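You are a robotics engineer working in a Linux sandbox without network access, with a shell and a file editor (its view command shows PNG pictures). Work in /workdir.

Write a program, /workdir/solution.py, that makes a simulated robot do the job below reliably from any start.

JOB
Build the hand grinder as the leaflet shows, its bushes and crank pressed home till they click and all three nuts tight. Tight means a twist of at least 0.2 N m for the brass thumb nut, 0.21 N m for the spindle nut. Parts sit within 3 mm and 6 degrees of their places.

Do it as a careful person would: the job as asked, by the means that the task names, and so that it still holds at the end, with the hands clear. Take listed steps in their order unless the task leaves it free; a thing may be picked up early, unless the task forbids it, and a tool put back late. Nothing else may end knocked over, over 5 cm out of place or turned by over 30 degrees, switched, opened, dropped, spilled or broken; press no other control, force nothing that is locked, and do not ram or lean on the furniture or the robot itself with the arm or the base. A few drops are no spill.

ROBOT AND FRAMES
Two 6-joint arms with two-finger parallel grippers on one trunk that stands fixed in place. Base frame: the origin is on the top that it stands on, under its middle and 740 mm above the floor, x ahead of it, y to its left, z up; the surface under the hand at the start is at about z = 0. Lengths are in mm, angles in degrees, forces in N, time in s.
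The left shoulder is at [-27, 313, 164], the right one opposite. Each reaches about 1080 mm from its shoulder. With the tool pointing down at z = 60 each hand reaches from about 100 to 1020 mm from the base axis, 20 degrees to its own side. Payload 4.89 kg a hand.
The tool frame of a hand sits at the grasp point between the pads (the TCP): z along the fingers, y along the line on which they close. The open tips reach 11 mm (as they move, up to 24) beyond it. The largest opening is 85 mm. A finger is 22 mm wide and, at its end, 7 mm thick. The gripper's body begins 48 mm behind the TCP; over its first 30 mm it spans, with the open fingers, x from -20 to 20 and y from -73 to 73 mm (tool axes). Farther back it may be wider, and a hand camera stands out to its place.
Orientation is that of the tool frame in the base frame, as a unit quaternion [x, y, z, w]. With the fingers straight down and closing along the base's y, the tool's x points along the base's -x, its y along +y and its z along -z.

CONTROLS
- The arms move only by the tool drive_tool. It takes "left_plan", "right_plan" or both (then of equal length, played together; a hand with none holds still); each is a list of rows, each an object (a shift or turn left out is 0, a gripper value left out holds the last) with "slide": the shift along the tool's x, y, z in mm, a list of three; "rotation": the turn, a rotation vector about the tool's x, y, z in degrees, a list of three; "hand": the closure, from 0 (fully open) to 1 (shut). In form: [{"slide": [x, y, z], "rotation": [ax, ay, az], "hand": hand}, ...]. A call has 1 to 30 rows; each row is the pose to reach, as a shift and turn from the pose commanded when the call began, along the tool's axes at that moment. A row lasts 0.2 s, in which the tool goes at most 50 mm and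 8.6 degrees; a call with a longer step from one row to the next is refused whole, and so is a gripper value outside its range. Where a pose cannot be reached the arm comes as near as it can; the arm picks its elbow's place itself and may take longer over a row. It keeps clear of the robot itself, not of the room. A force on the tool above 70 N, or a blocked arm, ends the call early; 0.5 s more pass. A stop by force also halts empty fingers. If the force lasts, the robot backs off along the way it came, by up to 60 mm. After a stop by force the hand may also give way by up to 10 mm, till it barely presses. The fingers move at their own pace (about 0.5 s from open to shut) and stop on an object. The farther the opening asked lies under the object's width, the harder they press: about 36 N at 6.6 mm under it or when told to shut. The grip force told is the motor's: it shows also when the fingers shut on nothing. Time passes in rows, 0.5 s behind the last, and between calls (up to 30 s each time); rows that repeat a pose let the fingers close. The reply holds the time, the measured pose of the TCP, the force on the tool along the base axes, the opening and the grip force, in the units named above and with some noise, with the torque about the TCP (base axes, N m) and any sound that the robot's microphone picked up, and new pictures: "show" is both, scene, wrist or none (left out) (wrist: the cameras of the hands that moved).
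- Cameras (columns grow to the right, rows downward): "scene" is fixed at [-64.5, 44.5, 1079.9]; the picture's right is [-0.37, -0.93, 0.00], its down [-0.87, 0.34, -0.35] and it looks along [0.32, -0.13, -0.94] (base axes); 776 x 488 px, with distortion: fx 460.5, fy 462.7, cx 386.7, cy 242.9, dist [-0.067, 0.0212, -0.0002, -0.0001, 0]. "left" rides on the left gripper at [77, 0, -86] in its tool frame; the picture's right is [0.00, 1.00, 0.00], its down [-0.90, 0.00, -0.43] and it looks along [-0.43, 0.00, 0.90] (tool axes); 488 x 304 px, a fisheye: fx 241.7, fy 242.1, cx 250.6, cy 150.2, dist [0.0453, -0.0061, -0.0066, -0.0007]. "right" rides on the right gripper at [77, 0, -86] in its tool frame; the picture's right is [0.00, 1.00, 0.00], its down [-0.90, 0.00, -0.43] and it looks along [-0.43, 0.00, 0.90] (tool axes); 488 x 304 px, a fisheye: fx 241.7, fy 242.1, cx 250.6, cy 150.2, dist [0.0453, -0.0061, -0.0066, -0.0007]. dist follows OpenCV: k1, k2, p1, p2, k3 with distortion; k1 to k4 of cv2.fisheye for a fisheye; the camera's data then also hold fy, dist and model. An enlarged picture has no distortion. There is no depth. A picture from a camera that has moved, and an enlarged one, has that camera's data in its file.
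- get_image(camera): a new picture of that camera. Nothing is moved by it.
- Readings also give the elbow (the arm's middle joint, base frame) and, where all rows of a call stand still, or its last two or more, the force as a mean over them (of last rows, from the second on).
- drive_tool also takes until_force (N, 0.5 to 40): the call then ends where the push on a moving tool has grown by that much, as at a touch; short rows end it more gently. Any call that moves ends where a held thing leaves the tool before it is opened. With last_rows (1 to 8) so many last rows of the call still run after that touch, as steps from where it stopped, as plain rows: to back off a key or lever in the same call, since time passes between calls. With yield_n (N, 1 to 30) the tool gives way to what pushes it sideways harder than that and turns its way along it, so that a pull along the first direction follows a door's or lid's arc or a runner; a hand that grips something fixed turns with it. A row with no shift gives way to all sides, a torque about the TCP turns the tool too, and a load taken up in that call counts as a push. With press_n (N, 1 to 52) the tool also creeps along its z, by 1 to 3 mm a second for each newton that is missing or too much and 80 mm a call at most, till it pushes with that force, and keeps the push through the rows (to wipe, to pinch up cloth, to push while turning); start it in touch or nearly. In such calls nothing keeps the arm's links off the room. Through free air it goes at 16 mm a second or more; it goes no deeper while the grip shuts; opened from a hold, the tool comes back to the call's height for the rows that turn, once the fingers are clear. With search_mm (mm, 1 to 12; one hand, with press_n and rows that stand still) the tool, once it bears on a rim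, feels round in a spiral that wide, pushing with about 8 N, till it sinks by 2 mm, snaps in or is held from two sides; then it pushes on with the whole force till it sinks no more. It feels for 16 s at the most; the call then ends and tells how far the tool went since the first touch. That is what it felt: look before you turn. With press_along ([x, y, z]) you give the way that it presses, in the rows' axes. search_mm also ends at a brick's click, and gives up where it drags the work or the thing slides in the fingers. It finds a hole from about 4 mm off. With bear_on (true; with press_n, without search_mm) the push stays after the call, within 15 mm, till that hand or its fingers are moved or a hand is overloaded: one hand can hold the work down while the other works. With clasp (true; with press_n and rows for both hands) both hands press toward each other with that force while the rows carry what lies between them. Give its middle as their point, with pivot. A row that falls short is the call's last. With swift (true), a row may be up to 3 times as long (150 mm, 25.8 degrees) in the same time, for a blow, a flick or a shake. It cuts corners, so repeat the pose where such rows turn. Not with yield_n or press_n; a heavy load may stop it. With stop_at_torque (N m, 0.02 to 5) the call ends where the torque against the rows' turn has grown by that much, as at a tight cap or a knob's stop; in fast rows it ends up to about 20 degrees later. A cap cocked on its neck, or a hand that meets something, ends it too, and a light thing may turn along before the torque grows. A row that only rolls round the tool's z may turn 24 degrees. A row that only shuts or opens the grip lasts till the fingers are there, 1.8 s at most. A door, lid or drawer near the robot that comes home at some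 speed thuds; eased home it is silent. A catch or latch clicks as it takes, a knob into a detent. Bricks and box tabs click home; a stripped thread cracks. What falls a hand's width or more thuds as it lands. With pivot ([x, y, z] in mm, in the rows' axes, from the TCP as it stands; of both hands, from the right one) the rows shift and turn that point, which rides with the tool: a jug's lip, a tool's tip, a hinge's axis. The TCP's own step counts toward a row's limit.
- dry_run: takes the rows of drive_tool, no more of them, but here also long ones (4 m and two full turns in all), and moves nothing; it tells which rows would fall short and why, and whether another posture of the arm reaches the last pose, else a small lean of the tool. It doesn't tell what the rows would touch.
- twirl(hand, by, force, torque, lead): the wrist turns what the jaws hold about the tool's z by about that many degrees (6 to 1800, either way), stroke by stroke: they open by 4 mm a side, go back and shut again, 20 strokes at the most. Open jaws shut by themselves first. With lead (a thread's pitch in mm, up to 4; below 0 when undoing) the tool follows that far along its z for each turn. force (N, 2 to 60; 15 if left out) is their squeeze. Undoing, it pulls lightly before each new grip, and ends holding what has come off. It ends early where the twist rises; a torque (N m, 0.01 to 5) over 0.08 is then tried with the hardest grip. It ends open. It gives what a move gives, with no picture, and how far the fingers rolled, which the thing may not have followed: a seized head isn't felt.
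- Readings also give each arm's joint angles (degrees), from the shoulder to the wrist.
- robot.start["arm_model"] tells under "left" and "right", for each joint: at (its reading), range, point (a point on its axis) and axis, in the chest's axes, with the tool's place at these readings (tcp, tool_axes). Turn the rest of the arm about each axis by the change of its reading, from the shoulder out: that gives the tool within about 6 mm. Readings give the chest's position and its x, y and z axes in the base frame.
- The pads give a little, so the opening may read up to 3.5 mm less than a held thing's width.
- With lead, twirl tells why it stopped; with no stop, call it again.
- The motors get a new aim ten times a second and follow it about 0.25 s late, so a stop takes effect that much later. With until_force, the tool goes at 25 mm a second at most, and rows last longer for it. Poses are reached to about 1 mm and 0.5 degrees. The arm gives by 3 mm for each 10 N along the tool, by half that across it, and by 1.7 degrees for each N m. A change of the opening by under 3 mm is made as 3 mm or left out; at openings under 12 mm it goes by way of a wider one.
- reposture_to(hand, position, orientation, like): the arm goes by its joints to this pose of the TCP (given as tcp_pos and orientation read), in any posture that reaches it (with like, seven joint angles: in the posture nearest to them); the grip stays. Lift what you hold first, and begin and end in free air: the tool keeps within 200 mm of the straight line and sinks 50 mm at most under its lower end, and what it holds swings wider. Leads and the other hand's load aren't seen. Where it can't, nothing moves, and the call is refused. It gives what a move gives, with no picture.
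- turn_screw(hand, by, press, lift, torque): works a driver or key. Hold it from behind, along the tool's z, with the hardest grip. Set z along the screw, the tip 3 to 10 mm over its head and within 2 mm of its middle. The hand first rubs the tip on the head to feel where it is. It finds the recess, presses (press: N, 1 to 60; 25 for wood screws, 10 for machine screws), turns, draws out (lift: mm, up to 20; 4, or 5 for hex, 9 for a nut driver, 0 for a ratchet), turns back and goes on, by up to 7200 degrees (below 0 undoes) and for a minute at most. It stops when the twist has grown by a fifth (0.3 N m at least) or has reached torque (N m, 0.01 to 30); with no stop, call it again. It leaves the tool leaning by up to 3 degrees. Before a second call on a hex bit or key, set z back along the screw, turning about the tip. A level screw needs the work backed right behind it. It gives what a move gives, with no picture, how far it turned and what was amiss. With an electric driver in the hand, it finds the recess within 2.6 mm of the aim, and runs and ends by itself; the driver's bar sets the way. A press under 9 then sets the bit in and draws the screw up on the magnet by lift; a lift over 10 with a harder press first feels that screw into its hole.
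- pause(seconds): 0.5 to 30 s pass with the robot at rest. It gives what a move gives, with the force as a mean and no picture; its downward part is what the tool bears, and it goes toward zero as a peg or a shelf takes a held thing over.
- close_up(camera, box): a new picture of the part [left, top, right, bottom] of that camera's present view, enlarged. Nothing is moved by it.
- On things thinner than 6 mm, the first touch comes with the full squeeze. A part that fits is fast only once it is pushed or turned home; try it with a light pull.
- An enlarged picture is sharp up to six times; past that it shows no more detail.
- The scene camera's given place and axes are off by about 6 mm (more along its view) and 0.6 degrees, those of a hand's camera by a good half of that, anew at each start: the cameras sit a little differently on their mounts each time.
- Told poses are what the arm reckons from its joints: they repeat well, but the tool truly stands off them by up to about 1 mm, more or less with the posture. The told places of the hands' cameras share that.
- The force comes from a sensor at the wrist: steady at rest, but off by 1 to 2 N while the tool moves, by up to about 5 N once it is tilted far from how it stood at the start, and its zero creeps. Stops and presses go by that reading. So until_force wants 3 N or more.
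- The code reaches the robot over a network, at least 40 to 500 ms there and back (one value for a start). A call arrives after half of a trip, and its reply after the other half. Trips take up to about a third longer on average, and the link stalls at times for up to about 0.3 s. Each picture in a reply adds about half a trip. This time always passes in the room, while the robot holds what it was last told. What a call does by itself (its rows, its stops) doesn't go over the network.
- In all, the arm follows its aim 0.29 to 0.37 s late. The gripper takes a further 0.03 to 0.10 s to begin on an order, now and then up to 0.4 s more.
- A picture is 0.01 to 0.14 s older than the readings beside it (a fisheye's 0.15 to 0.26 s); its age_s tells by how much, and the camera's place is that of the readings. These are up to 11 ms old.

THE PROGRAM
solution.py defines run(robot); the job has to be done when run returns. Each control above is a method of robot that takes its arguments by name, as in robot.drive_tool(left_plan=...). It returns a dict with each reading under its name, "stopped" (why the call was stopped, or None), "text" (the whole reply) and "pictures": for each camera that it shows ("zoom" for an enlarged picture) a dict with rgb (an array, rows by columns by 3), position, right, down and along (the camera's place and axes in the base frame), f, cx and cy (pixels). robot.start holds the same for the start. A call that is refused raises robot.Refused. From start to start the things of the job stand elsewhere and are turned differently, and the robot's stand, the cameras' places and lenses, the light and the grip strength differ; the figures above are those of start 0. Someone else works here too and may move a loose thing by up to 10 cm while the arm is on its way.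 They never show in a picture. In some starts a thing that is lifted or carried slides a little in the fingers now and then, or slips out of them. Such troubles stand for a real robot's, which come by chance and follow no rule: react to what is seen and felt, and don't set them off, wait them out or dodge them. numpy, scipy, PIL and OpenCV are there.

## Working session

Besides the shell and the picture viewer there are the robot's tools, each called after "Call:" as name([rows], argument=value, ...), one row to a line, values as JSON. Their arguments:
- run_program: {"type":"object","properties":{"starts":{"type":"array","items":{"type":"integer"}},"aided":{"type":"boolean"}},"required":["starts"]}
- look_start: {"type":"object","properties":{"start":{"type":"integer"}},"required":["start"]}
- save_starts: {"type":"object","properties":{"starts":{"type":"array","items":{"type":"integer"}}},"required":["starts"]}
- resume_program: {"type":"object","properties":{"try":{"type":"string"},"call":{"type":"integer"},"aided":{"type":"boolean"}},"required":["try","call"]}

Start 0 reads:
t: 0.0
left_tcp_pos: [387.9, -19.5, 332.2]
left_orientation: [0.0, 1.0, 0.0, 0.0]
left_wrist_force: [0.0, 0.0, 0.0]
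left_ft_torque: [0.0, 0.0, 0.0]
left_finger_gap: 85.2
left_grip_force: 0.1
left_joint angles: [39.1, 5.4, 0.0, 86.5, 91.9, 90.0, 39.1]
left_elbow: [86.2, 389.2, 587.0]
right_tcp_pos: [465.7, -495.5, 309.2]
right_orientation: [0.0, 1.0, 0.0, 0.0]
right_wrist_force: [0.0, 0.0, 0.0]
right_ft_torque: [0.0, 0.0, 0.0]
right_finger_gap: 85.2
right_grip_force: 0.1
right_joint angles: [-29.5, -13.8, 0.0, 107.5, 93.8, 90.0, -29.5]
right_elbow: [-23.9, -363.8, 576.8]
chest position: [0.0, 0.1, 164.0]
chest axes: [[1.0, 0.0004, 0.0], [-0.0004, 1.0, 0.0], [0.0, 0.0, 1.0]]
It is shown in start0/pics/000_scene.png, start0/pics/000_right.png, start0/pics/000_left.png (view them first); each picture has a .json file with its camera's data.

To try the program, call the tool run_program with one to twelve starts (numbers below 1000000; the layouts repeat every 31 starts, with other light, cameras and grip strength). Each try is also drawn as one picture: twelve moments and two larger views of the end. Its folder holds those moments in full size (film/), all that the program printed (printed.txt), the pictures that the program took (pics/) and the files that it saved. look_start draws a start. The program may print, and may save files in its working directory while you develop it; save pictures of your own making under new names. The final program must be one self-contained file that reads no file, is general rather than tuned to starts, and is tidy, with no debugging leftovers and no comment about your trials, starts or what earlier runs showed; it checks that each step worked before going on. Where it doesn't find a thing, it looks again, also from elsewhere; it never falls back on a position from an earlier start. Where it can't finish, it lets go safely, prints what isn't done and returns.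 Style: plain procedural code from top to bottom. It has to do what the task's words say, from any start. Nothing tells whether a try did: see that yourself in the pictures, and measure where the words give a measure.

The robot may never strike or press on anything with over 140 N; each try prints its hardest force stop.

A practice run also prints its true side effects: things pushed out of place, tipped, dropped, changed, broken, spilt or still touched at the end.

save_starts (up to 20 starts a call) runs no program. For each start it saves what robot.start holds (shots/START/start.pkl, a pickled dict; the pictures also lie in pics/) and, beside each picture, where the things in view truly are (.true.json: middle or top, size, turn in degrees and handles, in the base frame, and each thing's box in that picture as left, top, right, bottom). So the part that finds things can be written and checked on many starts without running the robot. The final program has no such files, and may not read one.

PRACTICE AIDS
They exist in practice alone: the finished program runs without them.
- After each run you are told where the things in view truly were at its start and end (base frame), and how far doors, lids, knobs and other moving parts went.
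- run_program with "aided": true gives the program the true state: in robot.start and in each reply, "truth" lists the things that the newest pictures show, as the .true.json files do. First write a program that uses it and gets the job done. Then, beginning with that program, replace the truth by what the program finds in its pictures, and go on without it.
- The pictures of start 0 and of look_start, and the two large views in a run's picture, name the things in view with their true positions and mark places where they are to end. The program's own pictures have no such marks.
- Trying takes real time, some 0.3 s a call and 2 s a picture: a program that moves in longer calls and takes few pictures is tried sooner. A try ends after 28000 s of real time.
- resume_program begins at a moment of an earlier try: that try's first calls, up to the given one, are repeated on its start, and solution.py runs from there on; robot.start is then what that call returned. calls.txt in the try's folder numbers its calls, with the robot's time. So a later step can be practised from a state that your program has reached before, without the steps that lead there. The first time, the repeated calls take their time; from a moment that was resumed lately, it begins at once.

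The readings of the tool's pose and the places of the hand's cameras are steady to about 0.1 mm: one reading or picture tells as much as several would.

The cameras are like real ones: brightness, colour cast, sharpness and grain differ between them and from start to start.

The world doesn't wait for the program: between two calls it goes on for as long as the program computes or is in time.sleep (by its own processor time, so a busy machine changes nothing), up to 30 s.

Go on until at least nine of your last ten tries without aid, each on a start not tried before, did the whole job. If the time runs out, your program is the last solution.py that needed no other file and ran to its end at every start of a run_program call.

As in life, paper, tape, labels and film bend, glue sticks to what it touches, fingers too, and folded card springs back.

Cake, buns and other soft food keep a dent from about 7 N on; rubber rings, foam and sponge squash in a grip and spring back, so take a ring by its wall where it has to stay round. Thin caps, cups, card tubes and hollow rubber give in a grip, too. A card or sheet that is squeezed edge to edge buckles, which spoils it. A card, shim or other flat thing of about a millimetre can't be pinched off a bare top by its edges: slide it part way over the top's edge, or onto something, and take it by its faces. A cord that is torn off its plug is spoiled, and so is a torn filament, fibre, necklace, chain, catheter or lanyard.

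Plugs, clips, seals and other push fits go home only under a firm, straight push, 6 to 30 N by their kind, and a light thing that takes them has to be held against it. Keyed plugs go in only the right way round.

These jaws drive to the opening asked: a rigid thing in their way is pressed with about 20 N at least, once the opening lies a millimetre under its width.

```bash
cd /workdir; ls -laR . | head -50; cat start0/pics/*.json; nproc; free -g; python3 -V; python3 -c "import cv2, scipy, numpy; print(cv2.__version__, scipy.__version__, numpy.__version__)"
```

```text
.:
total 16
drwxr-xr-x  4 agent agent 4096 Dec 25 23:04 .
drwxr-xr-x 22 root  root  4096 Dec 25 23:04 ..
drwxr-xr-x  2 agent agent 4096 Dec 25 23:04 pics
drwxr-xr-x  3 agent agent 4096 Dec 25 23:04 start0

./pics:
total 8
drwxr-xr-x 2 agent agent 4096 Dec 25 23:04 .
drwxr-xr-x 4 agent agent 4096 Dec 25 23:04 ..

./start0:
total 12
drwxr-xr-x 3 agent agent 4096 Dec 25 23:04 .
drwxr-xr-x 4 agent agent 4096 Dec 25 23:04 ..
drwxr-xr-x 2 agent agent 4096 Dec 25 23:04 pics

./start0/pics:
total 984
drwxr-xr-x 2 agent agent   4096 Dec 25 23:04 .
drwxr-xr-x 3 agent agent   4096 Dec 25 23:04 ..
-rw-r--r-- 1 agent agent    270 Jan  1  1970 000_left.json
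-rw-r--r-- 1 agent agent 274877 Jan  1  1970 000_left.png
-rw-r--r-- 1 agent agent    271 Jan  1  1970 000_right.json
-rw-r--r-- 1 agent agent 206626 Jan  1  1970 000_right.png
-rw-r--r-- 1 agent agent    274 Jan  1  1970 000_scene.json
-rw-r--r-- 1 agent agent 496214 Jan  1  1970 000_scene.png
{"position": [312.0, -18.4, 417.8], "right": [0.0004, 1.0, 0.0002], "down": [0.9027, -0.0004, 0.4303], "along": [0.4303, 0.0001, -0.9027], "f": 241.7, "cx": 250.6, "cy": 150.2, "fy": 242.1, "dist": [0.0453, -0.0061, -0.0066, -0.0007], "model": "fisheye", "age_s": 0.222}{"position": [389.2, -496.2, 396.1], "right": [0.0007, 1.0, 0.0004], "down": [0.9025, -0.0008, 0.4307], "along": [0.4307, 0.0001, -0.9025], "f": 241.7, "cx": 250.6, "cy": 150.2, "fy": 242.1, "dist": [0.0453, -0.0061, -0.0066, -0.0007], "model": "fisheye", "age_s": 0.206}{"position": [-64.5, 44.5, 1079.9], "right": [-0.3672, -0.9302, 0.0], "down": [-0.8719, 0.3441, -0.3485], "along": [0.3241, -0.1279, -0.9373], "f": 460.5, "cx": 386.7, "cy": 242.9, "fy": 462.7, "dist": [-0.067, 0.0212, -0.0002, -0.0001, 0], "model": "radial", "age_s": 0.02}2
               total        used        free      shared  buff/cache   available
Mem:               3           0           3           0           0           3
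Swap:              0           0           0
Python 3.13.15
4.12.0 1.16.1 2.3.5
```

View /workdir/start0/pics/000_scene.png

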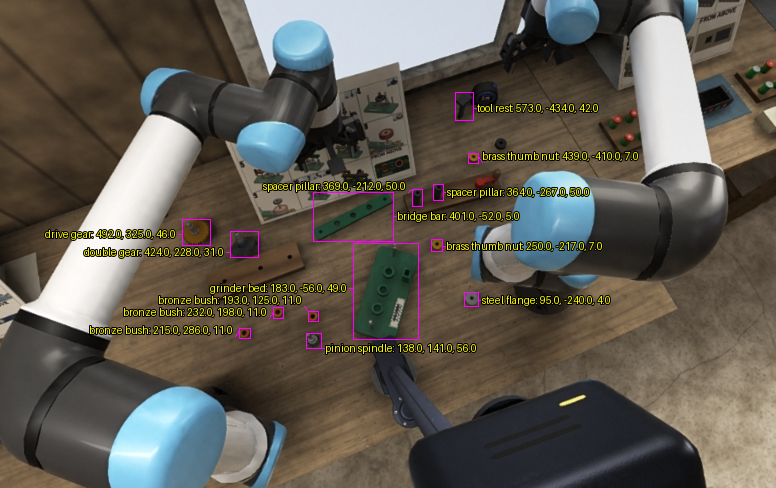

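View /workdir/start0/pics/000_right.png

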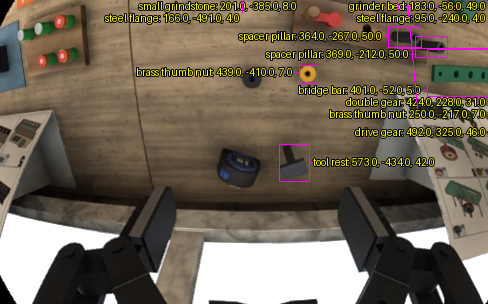

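View /workdir/start0/pics/000_left.png

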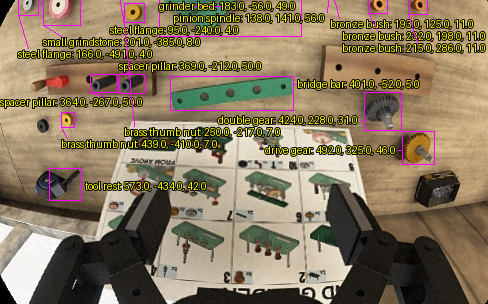

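Call:
save_starts(starts=[0,1,2,3,4,5,6,7])

```text
shots/0: start.pkl, pics/000_scene.true.json, pics/000_right.true.json, pics/000_left.true.json
shots/1: start.pkl, pics/000_scene.true.json, pics/000_right.true.json, pics/000_left.true.json
shots/2: start.pkl, pics/000_scene.true.json, pics/000_right.true.json, pics/000_left.true.json
shots/3: start.pkl, pics/000_scene.true.json, pics/000_right.true.json, pics/000_left.true.json
shots/4: start.pkl, pics/000_scene.true.json, pics/000_right.true.json, pics/000_left.true.json
shots/5: start.pkl, pics/000_scene.true.json, pics/000_right.true.json, pics/000_left.true.json
shots/6: start.pkl, pics/000_scene.true.json, pics/000_right.true.json, pics/000_left.true.json
shots/7: start.pkl, pics/000_scene.true.json, pics/000_right.true.json, pics/000_left.true.json
```

Call:
look_start(start=1)

```text
t: 0.0
left_tcp_pos: [384.9, -51.9, 317.8]
left_orientation: [0.0, 1.0, 0.0, 0.0]
left_wrist_force: [0.0, 0.0, 0.0]
left_ft_torque: [0.0, 0.0, 0.0]
left_finger_gap: 85.1
left_grip_force: 0.0
left_joint angles: [42.0, 9.0, 0.0, 84.5, 93.5, 90.0, 42.0]
left_elbow: [103.9, 371.1, 584.0]
right_tcp_pos: [406.5, -615.0, 253.6]
right_orientation: [-0.001, 1.0, 0.0, 0.0]
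right_wrist_force: [0.0, 0.0, 0.0]
right_ft_torque: [0.0, 0.0, 0.0]
right_finger_gap: 85.1
right_grip_force: 0.1
right_joint angles: [-49.1, -15.0, 0.0, 116.6, 101.6, 90.0, -49.2]
right_elbow: [-6.0, -332.1, 575.0]
chest position: [0.1, 0.0, 164.0]
chest axes: [[1.0, 0.0004, 0.0], [-0.0004, 1.0, 0.0], [0.0, 0.0, 1.0]]
pictures: runs/002_start1/pics/000_scene.png, runs/002_start1/pics/000_right.png, runs/002_start1/pics/000_left.png
```

```bash
cd /workdir; cat shots/0/pics/000_scene.true.json; echo; cat shots/0/pics/000_left.true.json; echo; python3 -c "
import pickle
s=pickle.load(open('shots/0/start.pkl','rb'))
for k,v in s.items():
    if k=='pictures':
        for c,p in v.items(): print(c,{a:(b.shape if hasattr(b,'shape') and a=='rgb' else b) for a,b in p.items()})
    else: print(k,repr(v))
"
```

```text
{"time_s": 0.0, "things": [{"name": "grinder bed", "centre": [183.0, -56.0, 49.0], "size": [220.0, 102.0, 97.0], "yaw": -39.0, "tilt": 0, "foot_top_z": [0.0, 97.0], "box": [353, 243, 418, 339]}, {"name": "drive gear", "centre": [492.0, 325.0, 46.0], "size": [67.0, 67.0, 92.0], "yaw": -107.0, "tilt": 0, "foot_top_z": [0.0, 92.0], "box": [182, 219, 210, 245]}, {"name": "double gear", "centre": [424.0, 228.0, 31.0], "size": [67.0, 67.0, 68.0], "yaw": 98.0, "tilt": 33, "foot_top_z": [-18.0, 79.0], "box": [230, 231, 258, 257]}, {"name": "pinion spindle", "centre": [138.0, 141.0, 56.0], "size": [31.0, 31.0, 111.0], "yaw": -151.0, "tilt": 0, "foot_top_z": [0.0, 111.0], "box": [306, 333, 321, 348]}, {"name": "spacer pillar", "centre": [369.0, -212.0, 50.0], "size": [18.0, 18.0, 56.0], "yaw": -95.0, "tilt": 0, "foot_top_z": [22.0, 78.0], "box": [412, 189, 422, 206]}, {"name": "spacer pillar", "centre": [364.0, -267.0, 50.0], "size": [18.0, 18.0, 56.0], "yaw": -95.0, "tilt":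 0, "foot_top_z": [22.0, 78.0], "box": [433, 184, 443, 200]}, {"name": "bridge bar", "centre": [401.0, -52.0, 5.0], "size": [214.0, 32.0, 10.0], "yaw": -83.0, "tilt": 0, "foot_top_z": [0.0, 10.0], "box": [313, 192, 393, 241]}, {"name": "steel flange", "centre": [95.0, -240.0, 4.0], "size": [34.0, 34.0, 8.0], "yaw": 23.0, "tilt": 0, "foot_top_z": [0.0, 8.0], "box": [464, 292, 478, 306]}, {"name": "small grindstone", "centre": [201.0, -385.0, 8.0], "size": [56.0, 56.0, 16.0], "yaw": 163.0, "tilt": 0, "foot_top_z": [0.0, 16.0]}, {"name": "steel flange", "centre": [166.0, -491.0, 4.0], "size": [34.0, 34.0, 8.0], "yaw": 168.0, "tilt": 0, "foot_top_z": [0.0, 8.0]}, {"name": "tool rest", "centre": [573.0, -434.0, 42.0], "size": [40.0, 24.0, 84.0], "yaw": -68.0, "tilt": 0, "foot_top_z": [0.0, 84.0], "box": [455, 92, 473, 120]}, {"name": "bronze bush", "centre": [193.0, 125.0, 11.0], "size": [23.0, 23.0, 22.0], "yaw": -21.0, "tilt": 0, "foot_top_z": [0.0, 22.0], "box": [308, 311, 318, 321]}, {"name": "bronze bush", "centre": [232.0, 198.0, 11.0], "size": [23.0, 23.0, 22.0], "yaw": 125.0, "tilt": 0, "foot_top_z": [0.0, 22.0], "box": [273, 307, 283, 318]}, {"name": "bronze bush", "centre": [215.0, 286.0, 11.0], "size": [23.0, 23.0, 22.0], "yaw": -158.0, "tilt": 0, "foot_top_z": [0.0, 22.0], "box": [239, 328, 250, 338]}, {"name": "brass thumb nut", "centre": [250.0, -217.0, 7.0], "size": [27.0, 27.0, 14.0], "yaw": -86.0, "tilt": 0, "foot_top_z": [0.0, 14.0], "box": [431, 239, 442, 251]}, {"name": "brass thumb nut", "centre": [439.0, -410.0, 7.0], "size": [27.0, 27.0, 14.0], "yaw": 80.0, "tilt": 0, "foot_top_z": [0.0, 14.0], "box": [468, 153, 478, 163]}]}
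{"time_s": 0.0, "things": [{"name": "grinder bed", "centre": [183.0, -56.0, 49.0], "size": [220.0, 102.0, 97.0], "yaw": -39.0, "tilt": 0, "foot_top_z": [0.0, 97.0], "box": [159, -97, 301, 36]}, {"name": "drive gear", "centre": [492.0, 325.0, 46.0], "size": [67.0, 67.0, 92.0], "yaw": -107.0, "tilt": 0, "foot_top_z": [0.0, 92.0], "box": [402, 131, 434, 164]}, {"name": "double gear", "centre": [424.0, 228.0, 31.0], "size": [67.0, 67.0, 68.0], "yaw": 98.0, "tilt": 33, "foot_top_z": [-18.0, 79.0], "box": [364, 92, 401, 130]}, {"name": "pinion spindle", "centre": [138.0, 141.0, 56.0], "size": [31.0, 31.0, 111.0], "yaw": -151.0, "tilt": 0, "foot_top_z": [0.0, 111.0], "box": [331, -84, 388, -36]}, {"name": "spacer pillar", "centre": [369.0, -212.0, 50.0], "size": [18.0, 18.0, 56.0], "yaw": -95.0, "tilt": 0, "foot_top_z": [22.0, 78.0], "box": [119, 74, 144, 93]}, {"name": "spacer pillar", "centre": [364.0, -267.0, 50.0], "size": [18.0, 18.0, 56.0], "yaw": -95.0, "tilt": 0, "foot_top_z": [22.0, 78.0], "box": [90, 74, 117, 92]}, {"name": "bridge bar", "centre": [401.0, -52.0, 5.0], "size": [214.0, 32.0, 10.0], "yaw": -83.0, "tilt": 0, "foot_top_z": [0.0, 10.0], "box": [170, 76, 293, 110]}, {"name": "steel flange", "centre": [95.0, -240.0, 4.0], "size": [34.0, 34.0, 8.0], "yaw": 23.0, "tilt": 0, "foot_top_z": [0.0, 8.0], "box": [110, -77, 138, -52]}, {"name": "small grindstone", "centre": [201.0, -385.0, 8.0], "size": [56.0, 56.0, 16.0], "yaw": 163.0, "tilt": 0, "foot_top_z": [0.0, 16.0], "box": [43, -17, 80, 25]}, {"name": "steel flange", "centre": [166.0, -491.0, 4.0], "size": [34.0, 34.0, 8.0], "yaw": 168.0, "tilt": 0, "foot_top_z": [0.0, 8.0], "box": [18, -10, 38, 15]}, {"name": "tool rest", "centre": [573.0, -434.0, 42.0], "size": [40.0, 24.0, 84.0], "yaw": -68.0, "tilt": 0, "foot_top_z":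 [0.0, 84.0], "box": [49, 168, 81, 200]}, {"name": "bronze bush", "centre": [193.0, 125.0, 11.0], "size": [23.0, 23.0, 22.0], "yaw": -21.0, "tilt": 0, "foot_top_z": [0.0, 22.0], "box": [330, -33, 349, -16]}, {"name": "bronze bush", "centre": [232.0, 198.0, 11.0], "size": [23.0, 23.0, 22.0], "yaw": 125.0, "tilt": 0, "foot_top_z": [0.0, 22.0], "box": [368, -5, 387, 13]}, {"name": "bronze bush", "centre": [215.0, 286.0, 11.0], "size": [23.0, 23.0, 22.0], "yaw": -158.0, "tilt": 0, "foot_top_z": [0.0, 22.0], "box": [408, -4, 427, 14]}, {"name": "brass thumb nut", "centre": [250.0, -217.0, 7.0], "size": [27.0, 27.0, 14.0], "yaw": -86.0, "tilt": 0, "foot_top_z": [0.0, 14.0], "box": [124, 3, 144, 22]}, {"name": "brass thumb nut", "centre": [439.0, -410.0, 7.0], "size": [27.0, 27.0, 14.0], "yaw": 80.0, "tilt": 0, "foot_top_z": [0.0, 14.0], "box": [61, 112, 74, 127]}]}
stopped None
text 't: 0.0\nleft_tcp_pos: [387.9, -19.5, 332.2]\nleft_orientation: [0.0, 1.0, 0.0, 0.0]\nleft_wrist_force: [0.0, 0.0, 0.0]\nleft_ft_torque: [0.0, 0.0, 0.0]\nleft_finger_gap: 85.2\nleft_grip_force: 0.1\nleft_joint angles: [39.1, 5.4, 0.0, 86.5, 91.9, 90.0, 39.1]\nleft_elbow: [86.2, 389.2, 587.0]\nright_tcp_pos: [465.7, -495.5, 309.2]\nright_orientation: [0.0, 1.0, 0.0, 0.0]\nright_wrist_force: [0.0, 0.0, 0.0]\nright_ft_torque: [0.0, 0.0, 0.0]\nright_finger_gap: 85.2\nright_grip_force: 0.1\nright_joint angles: [-29.5, -13.8, 0.0, 107.5, 93.8, 90.0, -29.5]\nright_elbow: [-23.9, -363.8, 576.8]\nchest position: [0.0, 0.1, 164.0]\nchest axes: [[1.0, 0.0004, 0.0], [-0.0004, 1.0, 0.0], [0.0, 0.0, 1.0]]'
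t 0.0
left_tcp_pos [387.9, -19.5, 332.2]
left_orientation [0.0, 1.0, 0.0, 0.0]
left_wrist_force [0.0, 0.0, 0.0]
left_ft_torque [0.0, 0.0, 0.0]
left_finger_gap 85.2
left_grip_force 0.1
left_joint angles [39.1, 5.4, 0.0, 86.5, 91.9, 90.0, 39.1]
left_elbow [86.2, 389.2, 587.0]
right_tcp_pos [465.7, -495.5, 309.2]
right_orientation [0.0, 1.0, 0.0, 0.0]
right_wrist_force [0.0, 0.0, 0.0]
right_ft_torque [0.0, 0.0, 0.0]
right_finger_gap 85.2
right_grip_force 0.1
right_joint angles [-29.5, -13.8, 0.0, 107.5, 93.8, 90.0, -29.5]
right_elbow [-23.9, -363.8, 576.8]
chest position [0.0, 0.1, 164.0]
chest axes [[1.0, 0.0004, 0.0], [-0.0004, 1.0, 0.0], [0.0, 0.0, 1.0]]
scene {'position': array([ -64.5,   44.5, 1079.9]), 'right': array([-0.3672, -0.9302,  0.    ]), 'down': array([-0.8719,  0.3441, -0.3485]), 'along': array([ 0.3241, -0.1279, -0.9373]), 'f': 460.5, 'cx': 386.7, 'cy': 242.9, 'fy': 462.7, 'dist': array([-0.067 ,  0.0212, -0.0002, -0.0001,  0.    ]), 'model': 'radial', 'age_s': 0.02, 'rgb': (488, 776, 3)}
right {'position': array([ 389.2, -496.2,  396.1]), 'right': array([7.e-04, 1.e+00, 4.e-04]), 'down': array([ 9.025e-01, -8.000e-04,  4.307e-01]), 'along': array([ 4.307e-01,  1.000e-04, -9.025e-01]), 'f': 241.7, 'cx': 250.6, 'cy': 150.2, 'fy': 242.1, 'dist': array([ 0.0453, -0.0061, -0.0066, -0.0007]), 'model': 'fisheye', 'age_s': 0.206, 'rgb': (304, 488, 3)}
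left {'position': array([312. , -18.4, 417.8]), 'right': array([4.e-04, 1.e+00, 2.e-04]), 'down': array([ 9.027e-01, -4.000e-04,  4.303e-01]), 'along': array([ 4.303e-01,  1.000e-04, -9.027e-01]), 'f': 241.7, 'cx': 250.6, 'cy': 150.2, 'fy': 242.1, 'dist': array([ 0.0453, -0.0061, -0.0066, -0.0007]), 'model': 'fisheye', 'age_s': 0.222, 'rgb': (304, 488, 3)}
arm_model {'left': {'at': [39.13, 5.39, 0.0, 86.5, 91.9, 90.01, 39.14], 'range': [[-170.0, 170.0], [-95.0, 112.0], [0.0, 0.0], [2.0, 164.0], [-66.0, 273.0], [-170.0, 170.0], [-175.0, 175.0]], 'point': [[60.0, 420.0, 0.0], [-27.1, 313.0, 0.0], [-27.1, 313.0, 0.0], [86.6, 389.4, 423.2], [390.5, 142.1, 410.2], [310.3, 43.6, 410.2], [387.9, -19.5, 310.2]], 'axis': [[0.0, 0.0, -1.0], [0.6311, 0.7757, 0.0], [0.0, 0.0, 0.0], [0.6311, 0.7757, 0.0], [-0.6311, -0.7757, 0.0], [0.7757, -0.6311, 0.0001], [-0.0001, 0.0, 1.0]], 'slides': [False, False, False, False, False, False, False], 'tcp': [387.9, -19.5, 168.2], 'tool_axes': [[-1.0, -0.0001, -0.0001], [-0.0001, 1.0, 0.0], [0.0001, 0.0, -1.0]]}, 'right': {'at': [-29.51, -13.75, 0.0, 107.51, 93.79, 89.97, -29.5], 'range': [[-170.0, 170.0], [-95.0, 112.0], [0.0, 0.0], [2.0, 164.0], [-66.0, 273.0], [-170.0, 170.0], [-175.0, 175.0]], 'point': [[60.0, -420.0, 0.0], [128.0, -299.9, 0.0], [128.0, -299.9, 0.0], [-24.5, -364.1, 412.9], [315.9, -556.8, 387.2], [378.5, -446.3, 387.2], [465.6, -495.6, 287.3]], 'axis': [[0.0, 0.0, 1.0], [0.4926, 0.8702, 0.0], [0.0, 0.0, 0.0], [0.4926, 0.8702, 0.0], [-0.4926, -0.8702, 0.0], [-0.8702, 0.4926, -0.0006], [0.0008, 0.0001, -1.0]], 'slides': [False, False, False, False, False, False, False], 'tcp': [465.7, -495.5, 145.2], 'tool_axes': [[-1.0, 0.0002, -0.0008], [0.0002, 1.0, 0.0001], [0.0008, 0.0001, -1.0]]}}
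```

View /workdir/runs/002_start1/pics/000_scene.png

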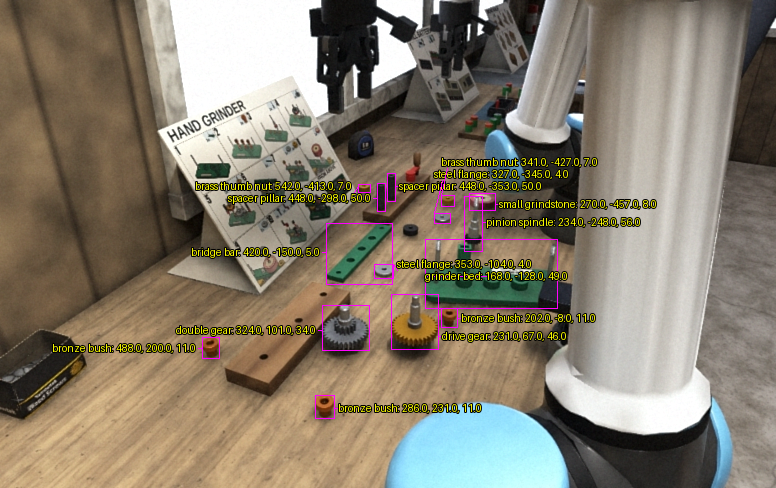

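```bash
cd /workdir; mkdir -p tmp; python3 -c "
import pickle,numpy as np,cv2
ims=[]
for i in range(8):
    s=pickle.load(open(f'shots/{i}/start.pkl','rb'))
    p=s['pictures']['scene']; print(i,p['position'],p['along'],p['f'],p['rgb'].shape, s['left_tcp_pos'],s['right_tcp_pos'],s['chest position'],s['pictures']['left']['f'],s['pictures']['left']['rgb'].shape)
    ims.append(cv2.resize(p['rgb'],(776,488))[:,:,::-1])
cv2.imwrite('tmp/a.png',np.vstack([np.hstack(ims[2:4]),np.hstack(ims[4:6]),np.hstack(ims[6:8])]))
"
```

```text
0 [ -64.5   44.5 1079.9] [ 0.3241 -0.1279 -0.9373] 460.5 (488, 776, 3) [387.9, -19.5, 332.2] [465.7, -495.5, 309.2] [0.0, 0.1, 164.0] 241.7 (304, 488, 3)
1 [ 17.2 653.8 526.6] [ 0.3523 -0.8037 -0.4796] 552.2 (488, 776, 3) [384.9, -51.9, 317.8] [406.5, -615.0, 253.6] [0.1, 0.0, 164.0] 241.7 (304, 488, 3)
2 [ -141.4 -1477.4  1225.1] [ 0.243   0.6423 -0.7269] 550.3 (488, 776, 3) [560.3, -7.8, 340.5] [207.6, -917.5, 304.9] [0.1, 0.1, 164.0] 241.7 (304, 488, 3)
3 [  31.8 -241.1 1101.2] [ 0.2381  0.2416 -0.9407] 587.2 (488, 776, 3) [560.3, 31.5, 335.5] [520.1, -353.0, 252.5] [0.1, -0.0, 163.9] 241.7 (304, 488, 3)
4 [139.2 643.6 569.1] [ 0.1415 -0.8082 -0.5716] 594.5 (488, 776, 3) [551.7, -102.3, 243.1] [312.1, -784.7, 305.9] [0.1, 0.1, 164.1] 241.7 (304, 488, 3)
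5 [-659.6 -722.5 1487.6] [ 0.4978  0.4559 -0.7378] 606.8 (488, 776, 3) [360.6, 501.8, 306.6] [653.5, -281.9, 271.1] [0.0, 0.2, 164.1] 241.7 (304, 488, 3)
6 [  68.  -722.9  670.4] [ 0.2653  0.7138 -0.6481] 589.4 (488, 776, 3) [514.0, 225.7, 325.3] [574.4, -285.8, 316.7] [-0.0, 0.1, 164.0] 241.7 (304, 488, 3)
7 [ -40.   -40.8 1155.3] [ 0.3671  0.0924 -0.9256] 483.9 (488, 776, 3) [592.6, 428.7, 365.2] [559.6, -39.2, 280.9] [-0.1, 0.1, 163.9] 241.7 (304, 488, 3)
```

View /workdir/tmp/a.png

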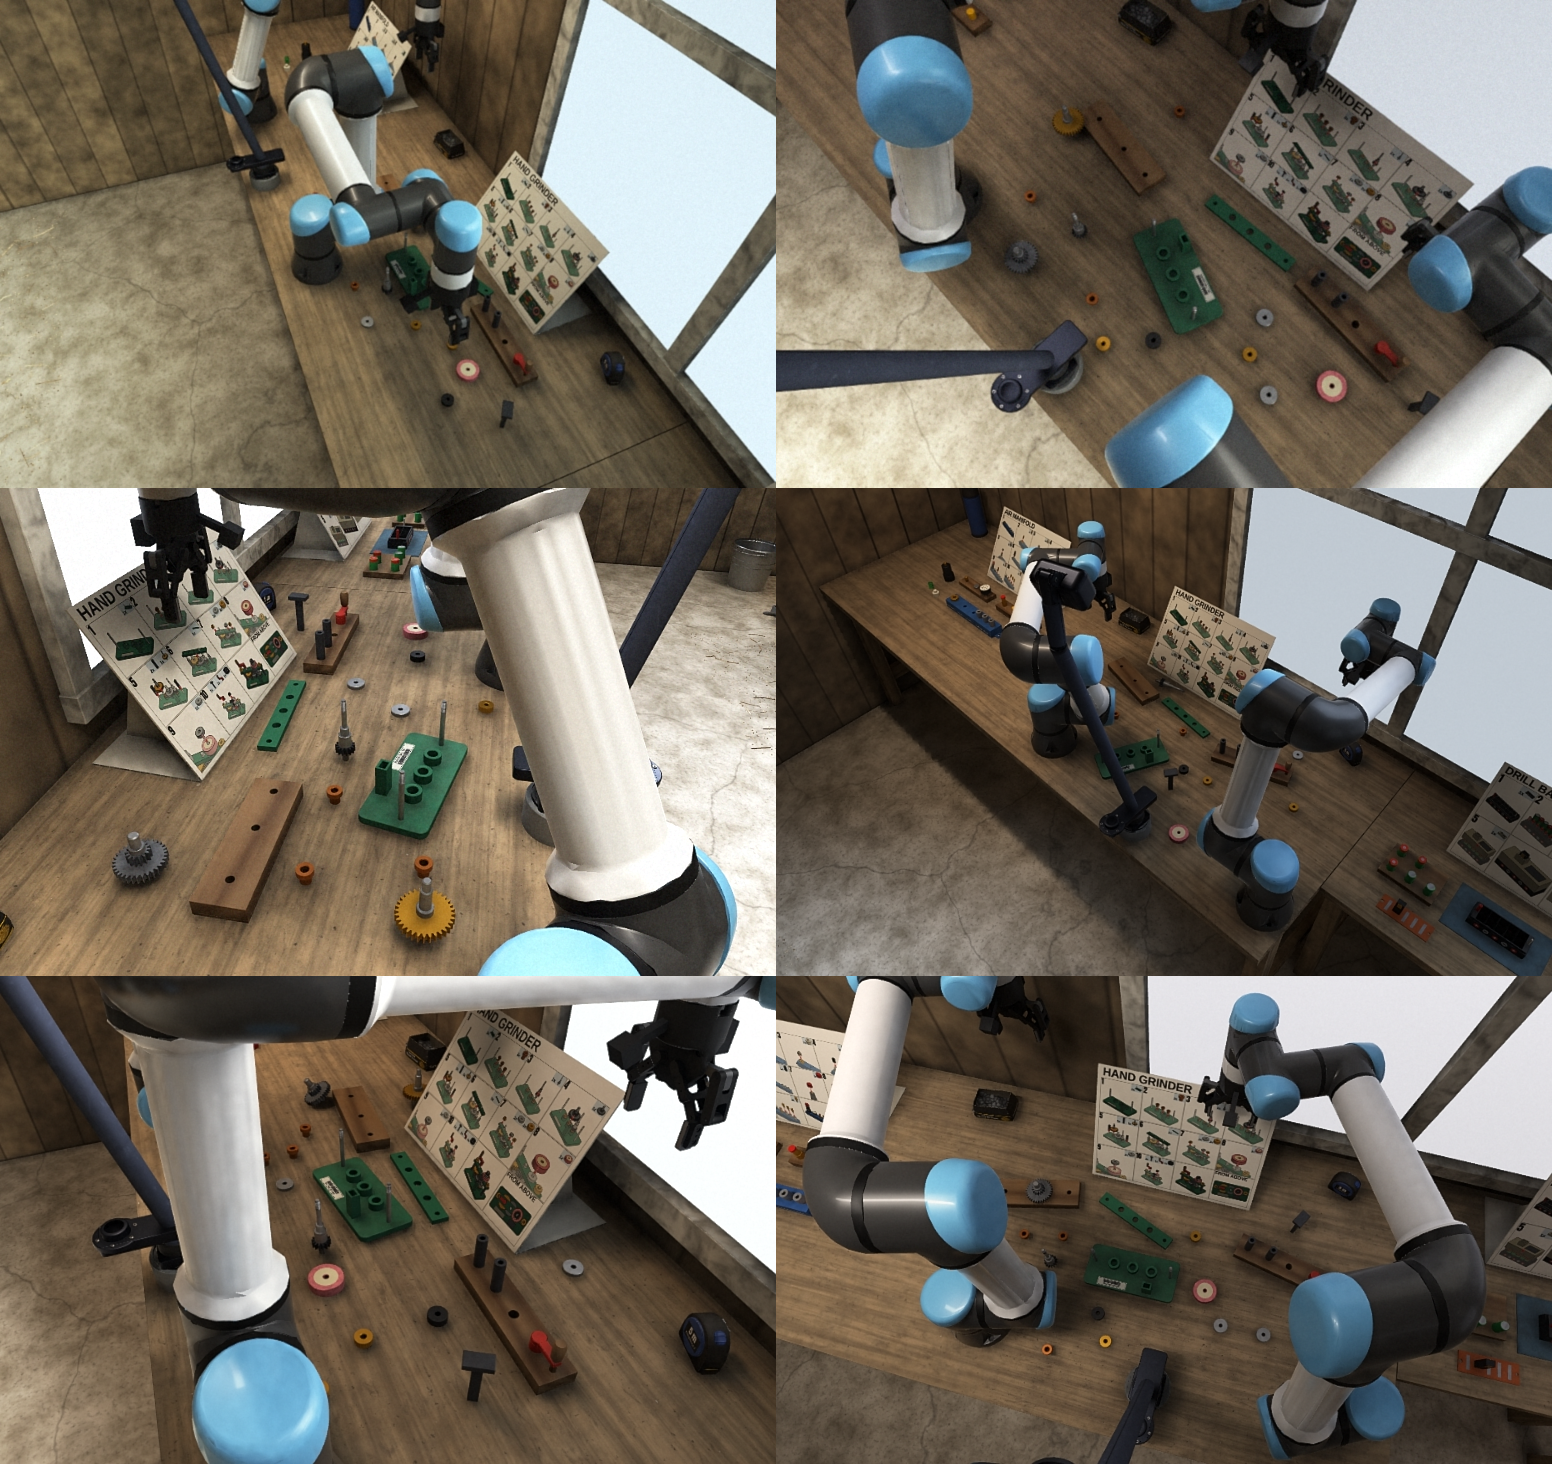

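Call:
save_starts(starts=[8,9,10,11,12,13,14,15,16,17,18,19])

```text
shots/8: start.pkl, pics/000_scene.true.json, pics/000_right.true.json, pics/000_left.true.json
shots/9: start.pkl, pics/000_scene.true.json, pics/000_right.true.json, pics/000_left.true.json
shots/10: start.pkl, pics/000_scene.true.json, pics/000_right.true.json, pics/000_left.true.json
shots/11: start.pkl, pics/000_scene.true.json, pics/000_right.true.json, pics/000_left.true.json
shots/12: start.pkl, pics/000_scene.true.json, pics/000_right.true.json, pics/000_left.true.json
shots/13: start.pkl, pics/000_scene.true.json, pics/000_right.true.json, pics/000_left.true.json
shots/14: start.pkl, pics/000_scene.true.json, pics/000_right.true.json, pics/000_left.true.json
shots/15: start.pkl, pics/000_scene.true.json, pics/000_right.true.json, pics/000_left.true.json
shots/16: start.pkl, pics/000_scene.true.json, pics/000_right.true.json, pics/000_left.true.json
shots/17: start.pkl, pics/000_scene.true.json, pics/000_right.true.json, pics/000_left.true.json
shots/18: start.pkl, pics/000_scene.true.json, pics/000_right.true.json, pics/000_left.true.json
shots/19: start.pkl, pics/000_scene.true.json, pics/000_right.true.json, pics/000_left.true.json
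```

```bash
cd /workdir; cat > solution.py <<'E'
import numpy as np, cv2, os, sys
def run(robot):
    print(os.getcwd(), sys.path, __file__ if '__file__' in globals() else None)
    print([m for m in dir(robot)])
    r=robot.drive_tool(right_plan=[{"slide":[0,-40*i,-20*i]} for i in range(1,7)])
    print(r['text'])
    r=robot.close_up(camera='scene',box=[310,80,510,240])
    print(r['text'], {k:(v.shape if k=='rgb' else v) for k,v in r['pictures']['zoom'].items()})
    for j in range(3):
        for i in range(2):
            r=robot.close_up(camera='scene',box=[312+i*88,95+j*42,312+i*88+100,95+j*42+62])
E
```

```text
(no output)
```

Call:
run_program(starts=[7], aided=true)

```text
start 7: the program ran to its end; ended at 3 s after 8 calls; force stops 0; side effects: none; picture: runs/004_start7/film.png
truly, at the start (base frame, mm): grinder bed middle [246.0, 105.0, 49.0], turned -89.0 degrees; drive gear middle [198.0, 534.0, 46.0], turned 159.0 degrees; double gear middle [389.0, 388.0, 40.0], turned -77.0 degrees; pinion spindle middle [222.0, 300.0, 56.0], turned 36.0 degrees; spacer pillar middle [374.0, -155.0, 50.0], turned -102.0 degrees; spacer pillar middle [362.0, -209.0, 50.0], turned -102.0 degrees; bridge bar middle [382.0, 133.0, 5.0], turned -113.0 degrees; steel flange middle [175.0, -129.0, 4.0], turned 151.0 degrees; small grindstone middle [246.0, -76.0, 8.0], turned 9.0 degrees; steel flange middle [179.0, -231.0, 4.0], turned -79.0 degrees; tool rest middle [455.0, -261.0, 42.0], turned 149.0 degrees; bronze bush middle [273.0, 389.0, 11.0], turned 9.0 degrees; bronze bush middle [23.0, 243.0, 11.0], turned -34.0 degrees; bronze bush middle [292.0, 294.0, 11.0], turned 146.0 degrees; brass thumb nut middle [375.0, -24.0, 7.0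], turned 114.0 degrees; brass thumb nut middle [74.0, 120.0, 7.0], turned -132.0 degrees
truly, at the end (base frame, mm): grinder bed middle [246.0, 105.0, 49.0], turned -89.0 degrees; drive gear middle [198.0, 534.0, 46.0], turned 159.0 degrees; double gear middle [389.0, 388.0, 40.0], turned -77.0 degrees; pinion spindle middle [222.0, 300.0, 56.0], turned 36.0 degrees; spacer pillar middle [374.0, -155.0, 50.0], turned -102.0 degrees; spacer pillar middle [362.0, -209.0, 50.0], turned -102.0 degrees; bridge bar middle [382.0, 133.0, 5.0], turned -113.0 degrees; steel flange middle [175.0, -129.0, 4.0], turned 151.0 degrees; small grindstone middle [246.0, -76.0, 8.0], turned 9.0 degrees; steel flange middle [179.0, -231.0, 4.0], turned -79.0 degrees; tool rest middle [455.0, -261.0, 42.0], turned 149.0 degrees; bronze bush middle [273.0, 389.0, 11.0], turned 9.0 degrees; bronze bush middle [23.0, 243.0, 11.0], turned -34.0 degrees; bronze bush middle [292.0, 294.0, 11.0], turned 146.0 degrees; brass thumb nut middle [375.0, -24.0, 7.0], turned 114.0 degrees; brass thumb nut middle [74.0, 120.0, 7.0], turned -132.0 degrees
['Refused', '__class__', '__delattr__', '__dict__', '__dir__', '__doc__', '__eq__', '__firstlineno__', '__format__', '__ge__', '__getattr__', '__getattribute__', '__getstate__', '__gt__', '__hash__', '__init__', '__init_subclass__', '__le__', '__lt__', '__module__', '__ne__', '__new__', '__reduce__', '__reduce_ex__', '__repr__', '__setattr__', '__sizeof__', '__static_attributes__', '__str__', '__subclasshook__', '__weakref__', '_answer', '_n', 'start']
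t: 1.8
left_tcp_pos: [592.6, 428.6, 365.2]
left_orientation: [-0.001, 1.0, 0.0, 0.0]
left_wrist_force: [-0.4, -0.3, 0.2]
left_ft_torque: [0.05, -0.06, -0.01]
left_finger_gap: 85.3
left_grip_force: 0.0
left_joint angles: [-15.5, 3.2, 0.0, 84.1, 87.3, 90.0, -15.4]
left_elbow: [85.1, 420.0, 588.0]
right_tcp_pos: [558.7, -279.2, 401.2]
right_orientation: [0.0, 1.0, 0.003, 0.002]
right_wrist_force: [0.1, -0.2, 0.0]
right_ft_torque: [0.0, 0.03, -0.01]
right_finger_gap: 85.3
right_grip_force: 0.0
right_joint angles: [0.6, 1.5, 0.0, 80.6, 82.3, 89.7, 0.7]
right_elbow: [71.0, -413.2, 589.2]
right joints allow a turn about the tool's z of: [170.0, -170.0]
chest position: [-0.1, 0.1, 163.9]
chest axes: [[1.0, -0.0001, 0.0], [0.0001, 1.0, 0.0], [0.0, 0.0, 1.0]]
3.03 times; it has an f, cx and cy of its own {'position': array([ -40. ,  -40.8, 1155.3]), 'right': array([ 0.244 , -0.9698,  0.    ]), 'down': array([-0.8976, -0.2258, -0.3786]), 'along': array([ 0.3671,  0.0924, -0.9256]), 'f': 1464.3, 'cx': 316.2, 'cy': 496.0, 'age_s': 0.041, 'rgb': (487, 776, 3)}
```

```bash
cd /workdir; ls runs/004_start7 runs/004_start7/pics; cat runs/004_start7/calls.txt
```

```text
runs/004_start7:
calls.txt
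film
film.png
pics
printed.txt
solution.py

runs/004_start7/pics:
000_left.json
000_left.png
000_right.json
000_right.png
000_scene.json
000_scene.png
002_zoom.json
002_zoom.png
003_zoom.json
003_zoom.png
004_zoom.json
004_zoom.png
005_zoom.json
005_zoom.png
006_zoom.json
006_zoom.png
007_zoom.json
007_zoom.png
008_zoom.json
008_zoom.png
1 1.8 s drive_tool
2 1.9 s close_up
3 2.0 s close_up
4 2.1 s close_up
5 2.2 s close_up
6 2.3 s close_up
7 2.4 s close_up
8 2.5 s close_up
```

View /workdir/runs/004_start7/pics/002_zoom.png

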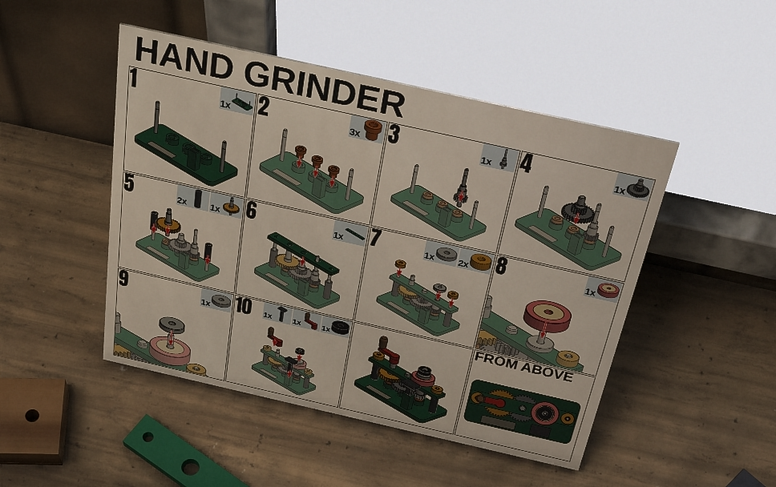

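```bash
cd /workdir; python3 -c "
import cv2,numpy as np
ims=[cv2.resize(cv2.imread(f'runs/004_start7/pics/00{i}_zoom.png'),(776,480)) for i in range(3,9)]
cv2.imwrite('tmp/a.png',np.vstack([np.hstack(ims[i:i+2]) for i in (0,2,4)]))"
```

```text
(no output)
```

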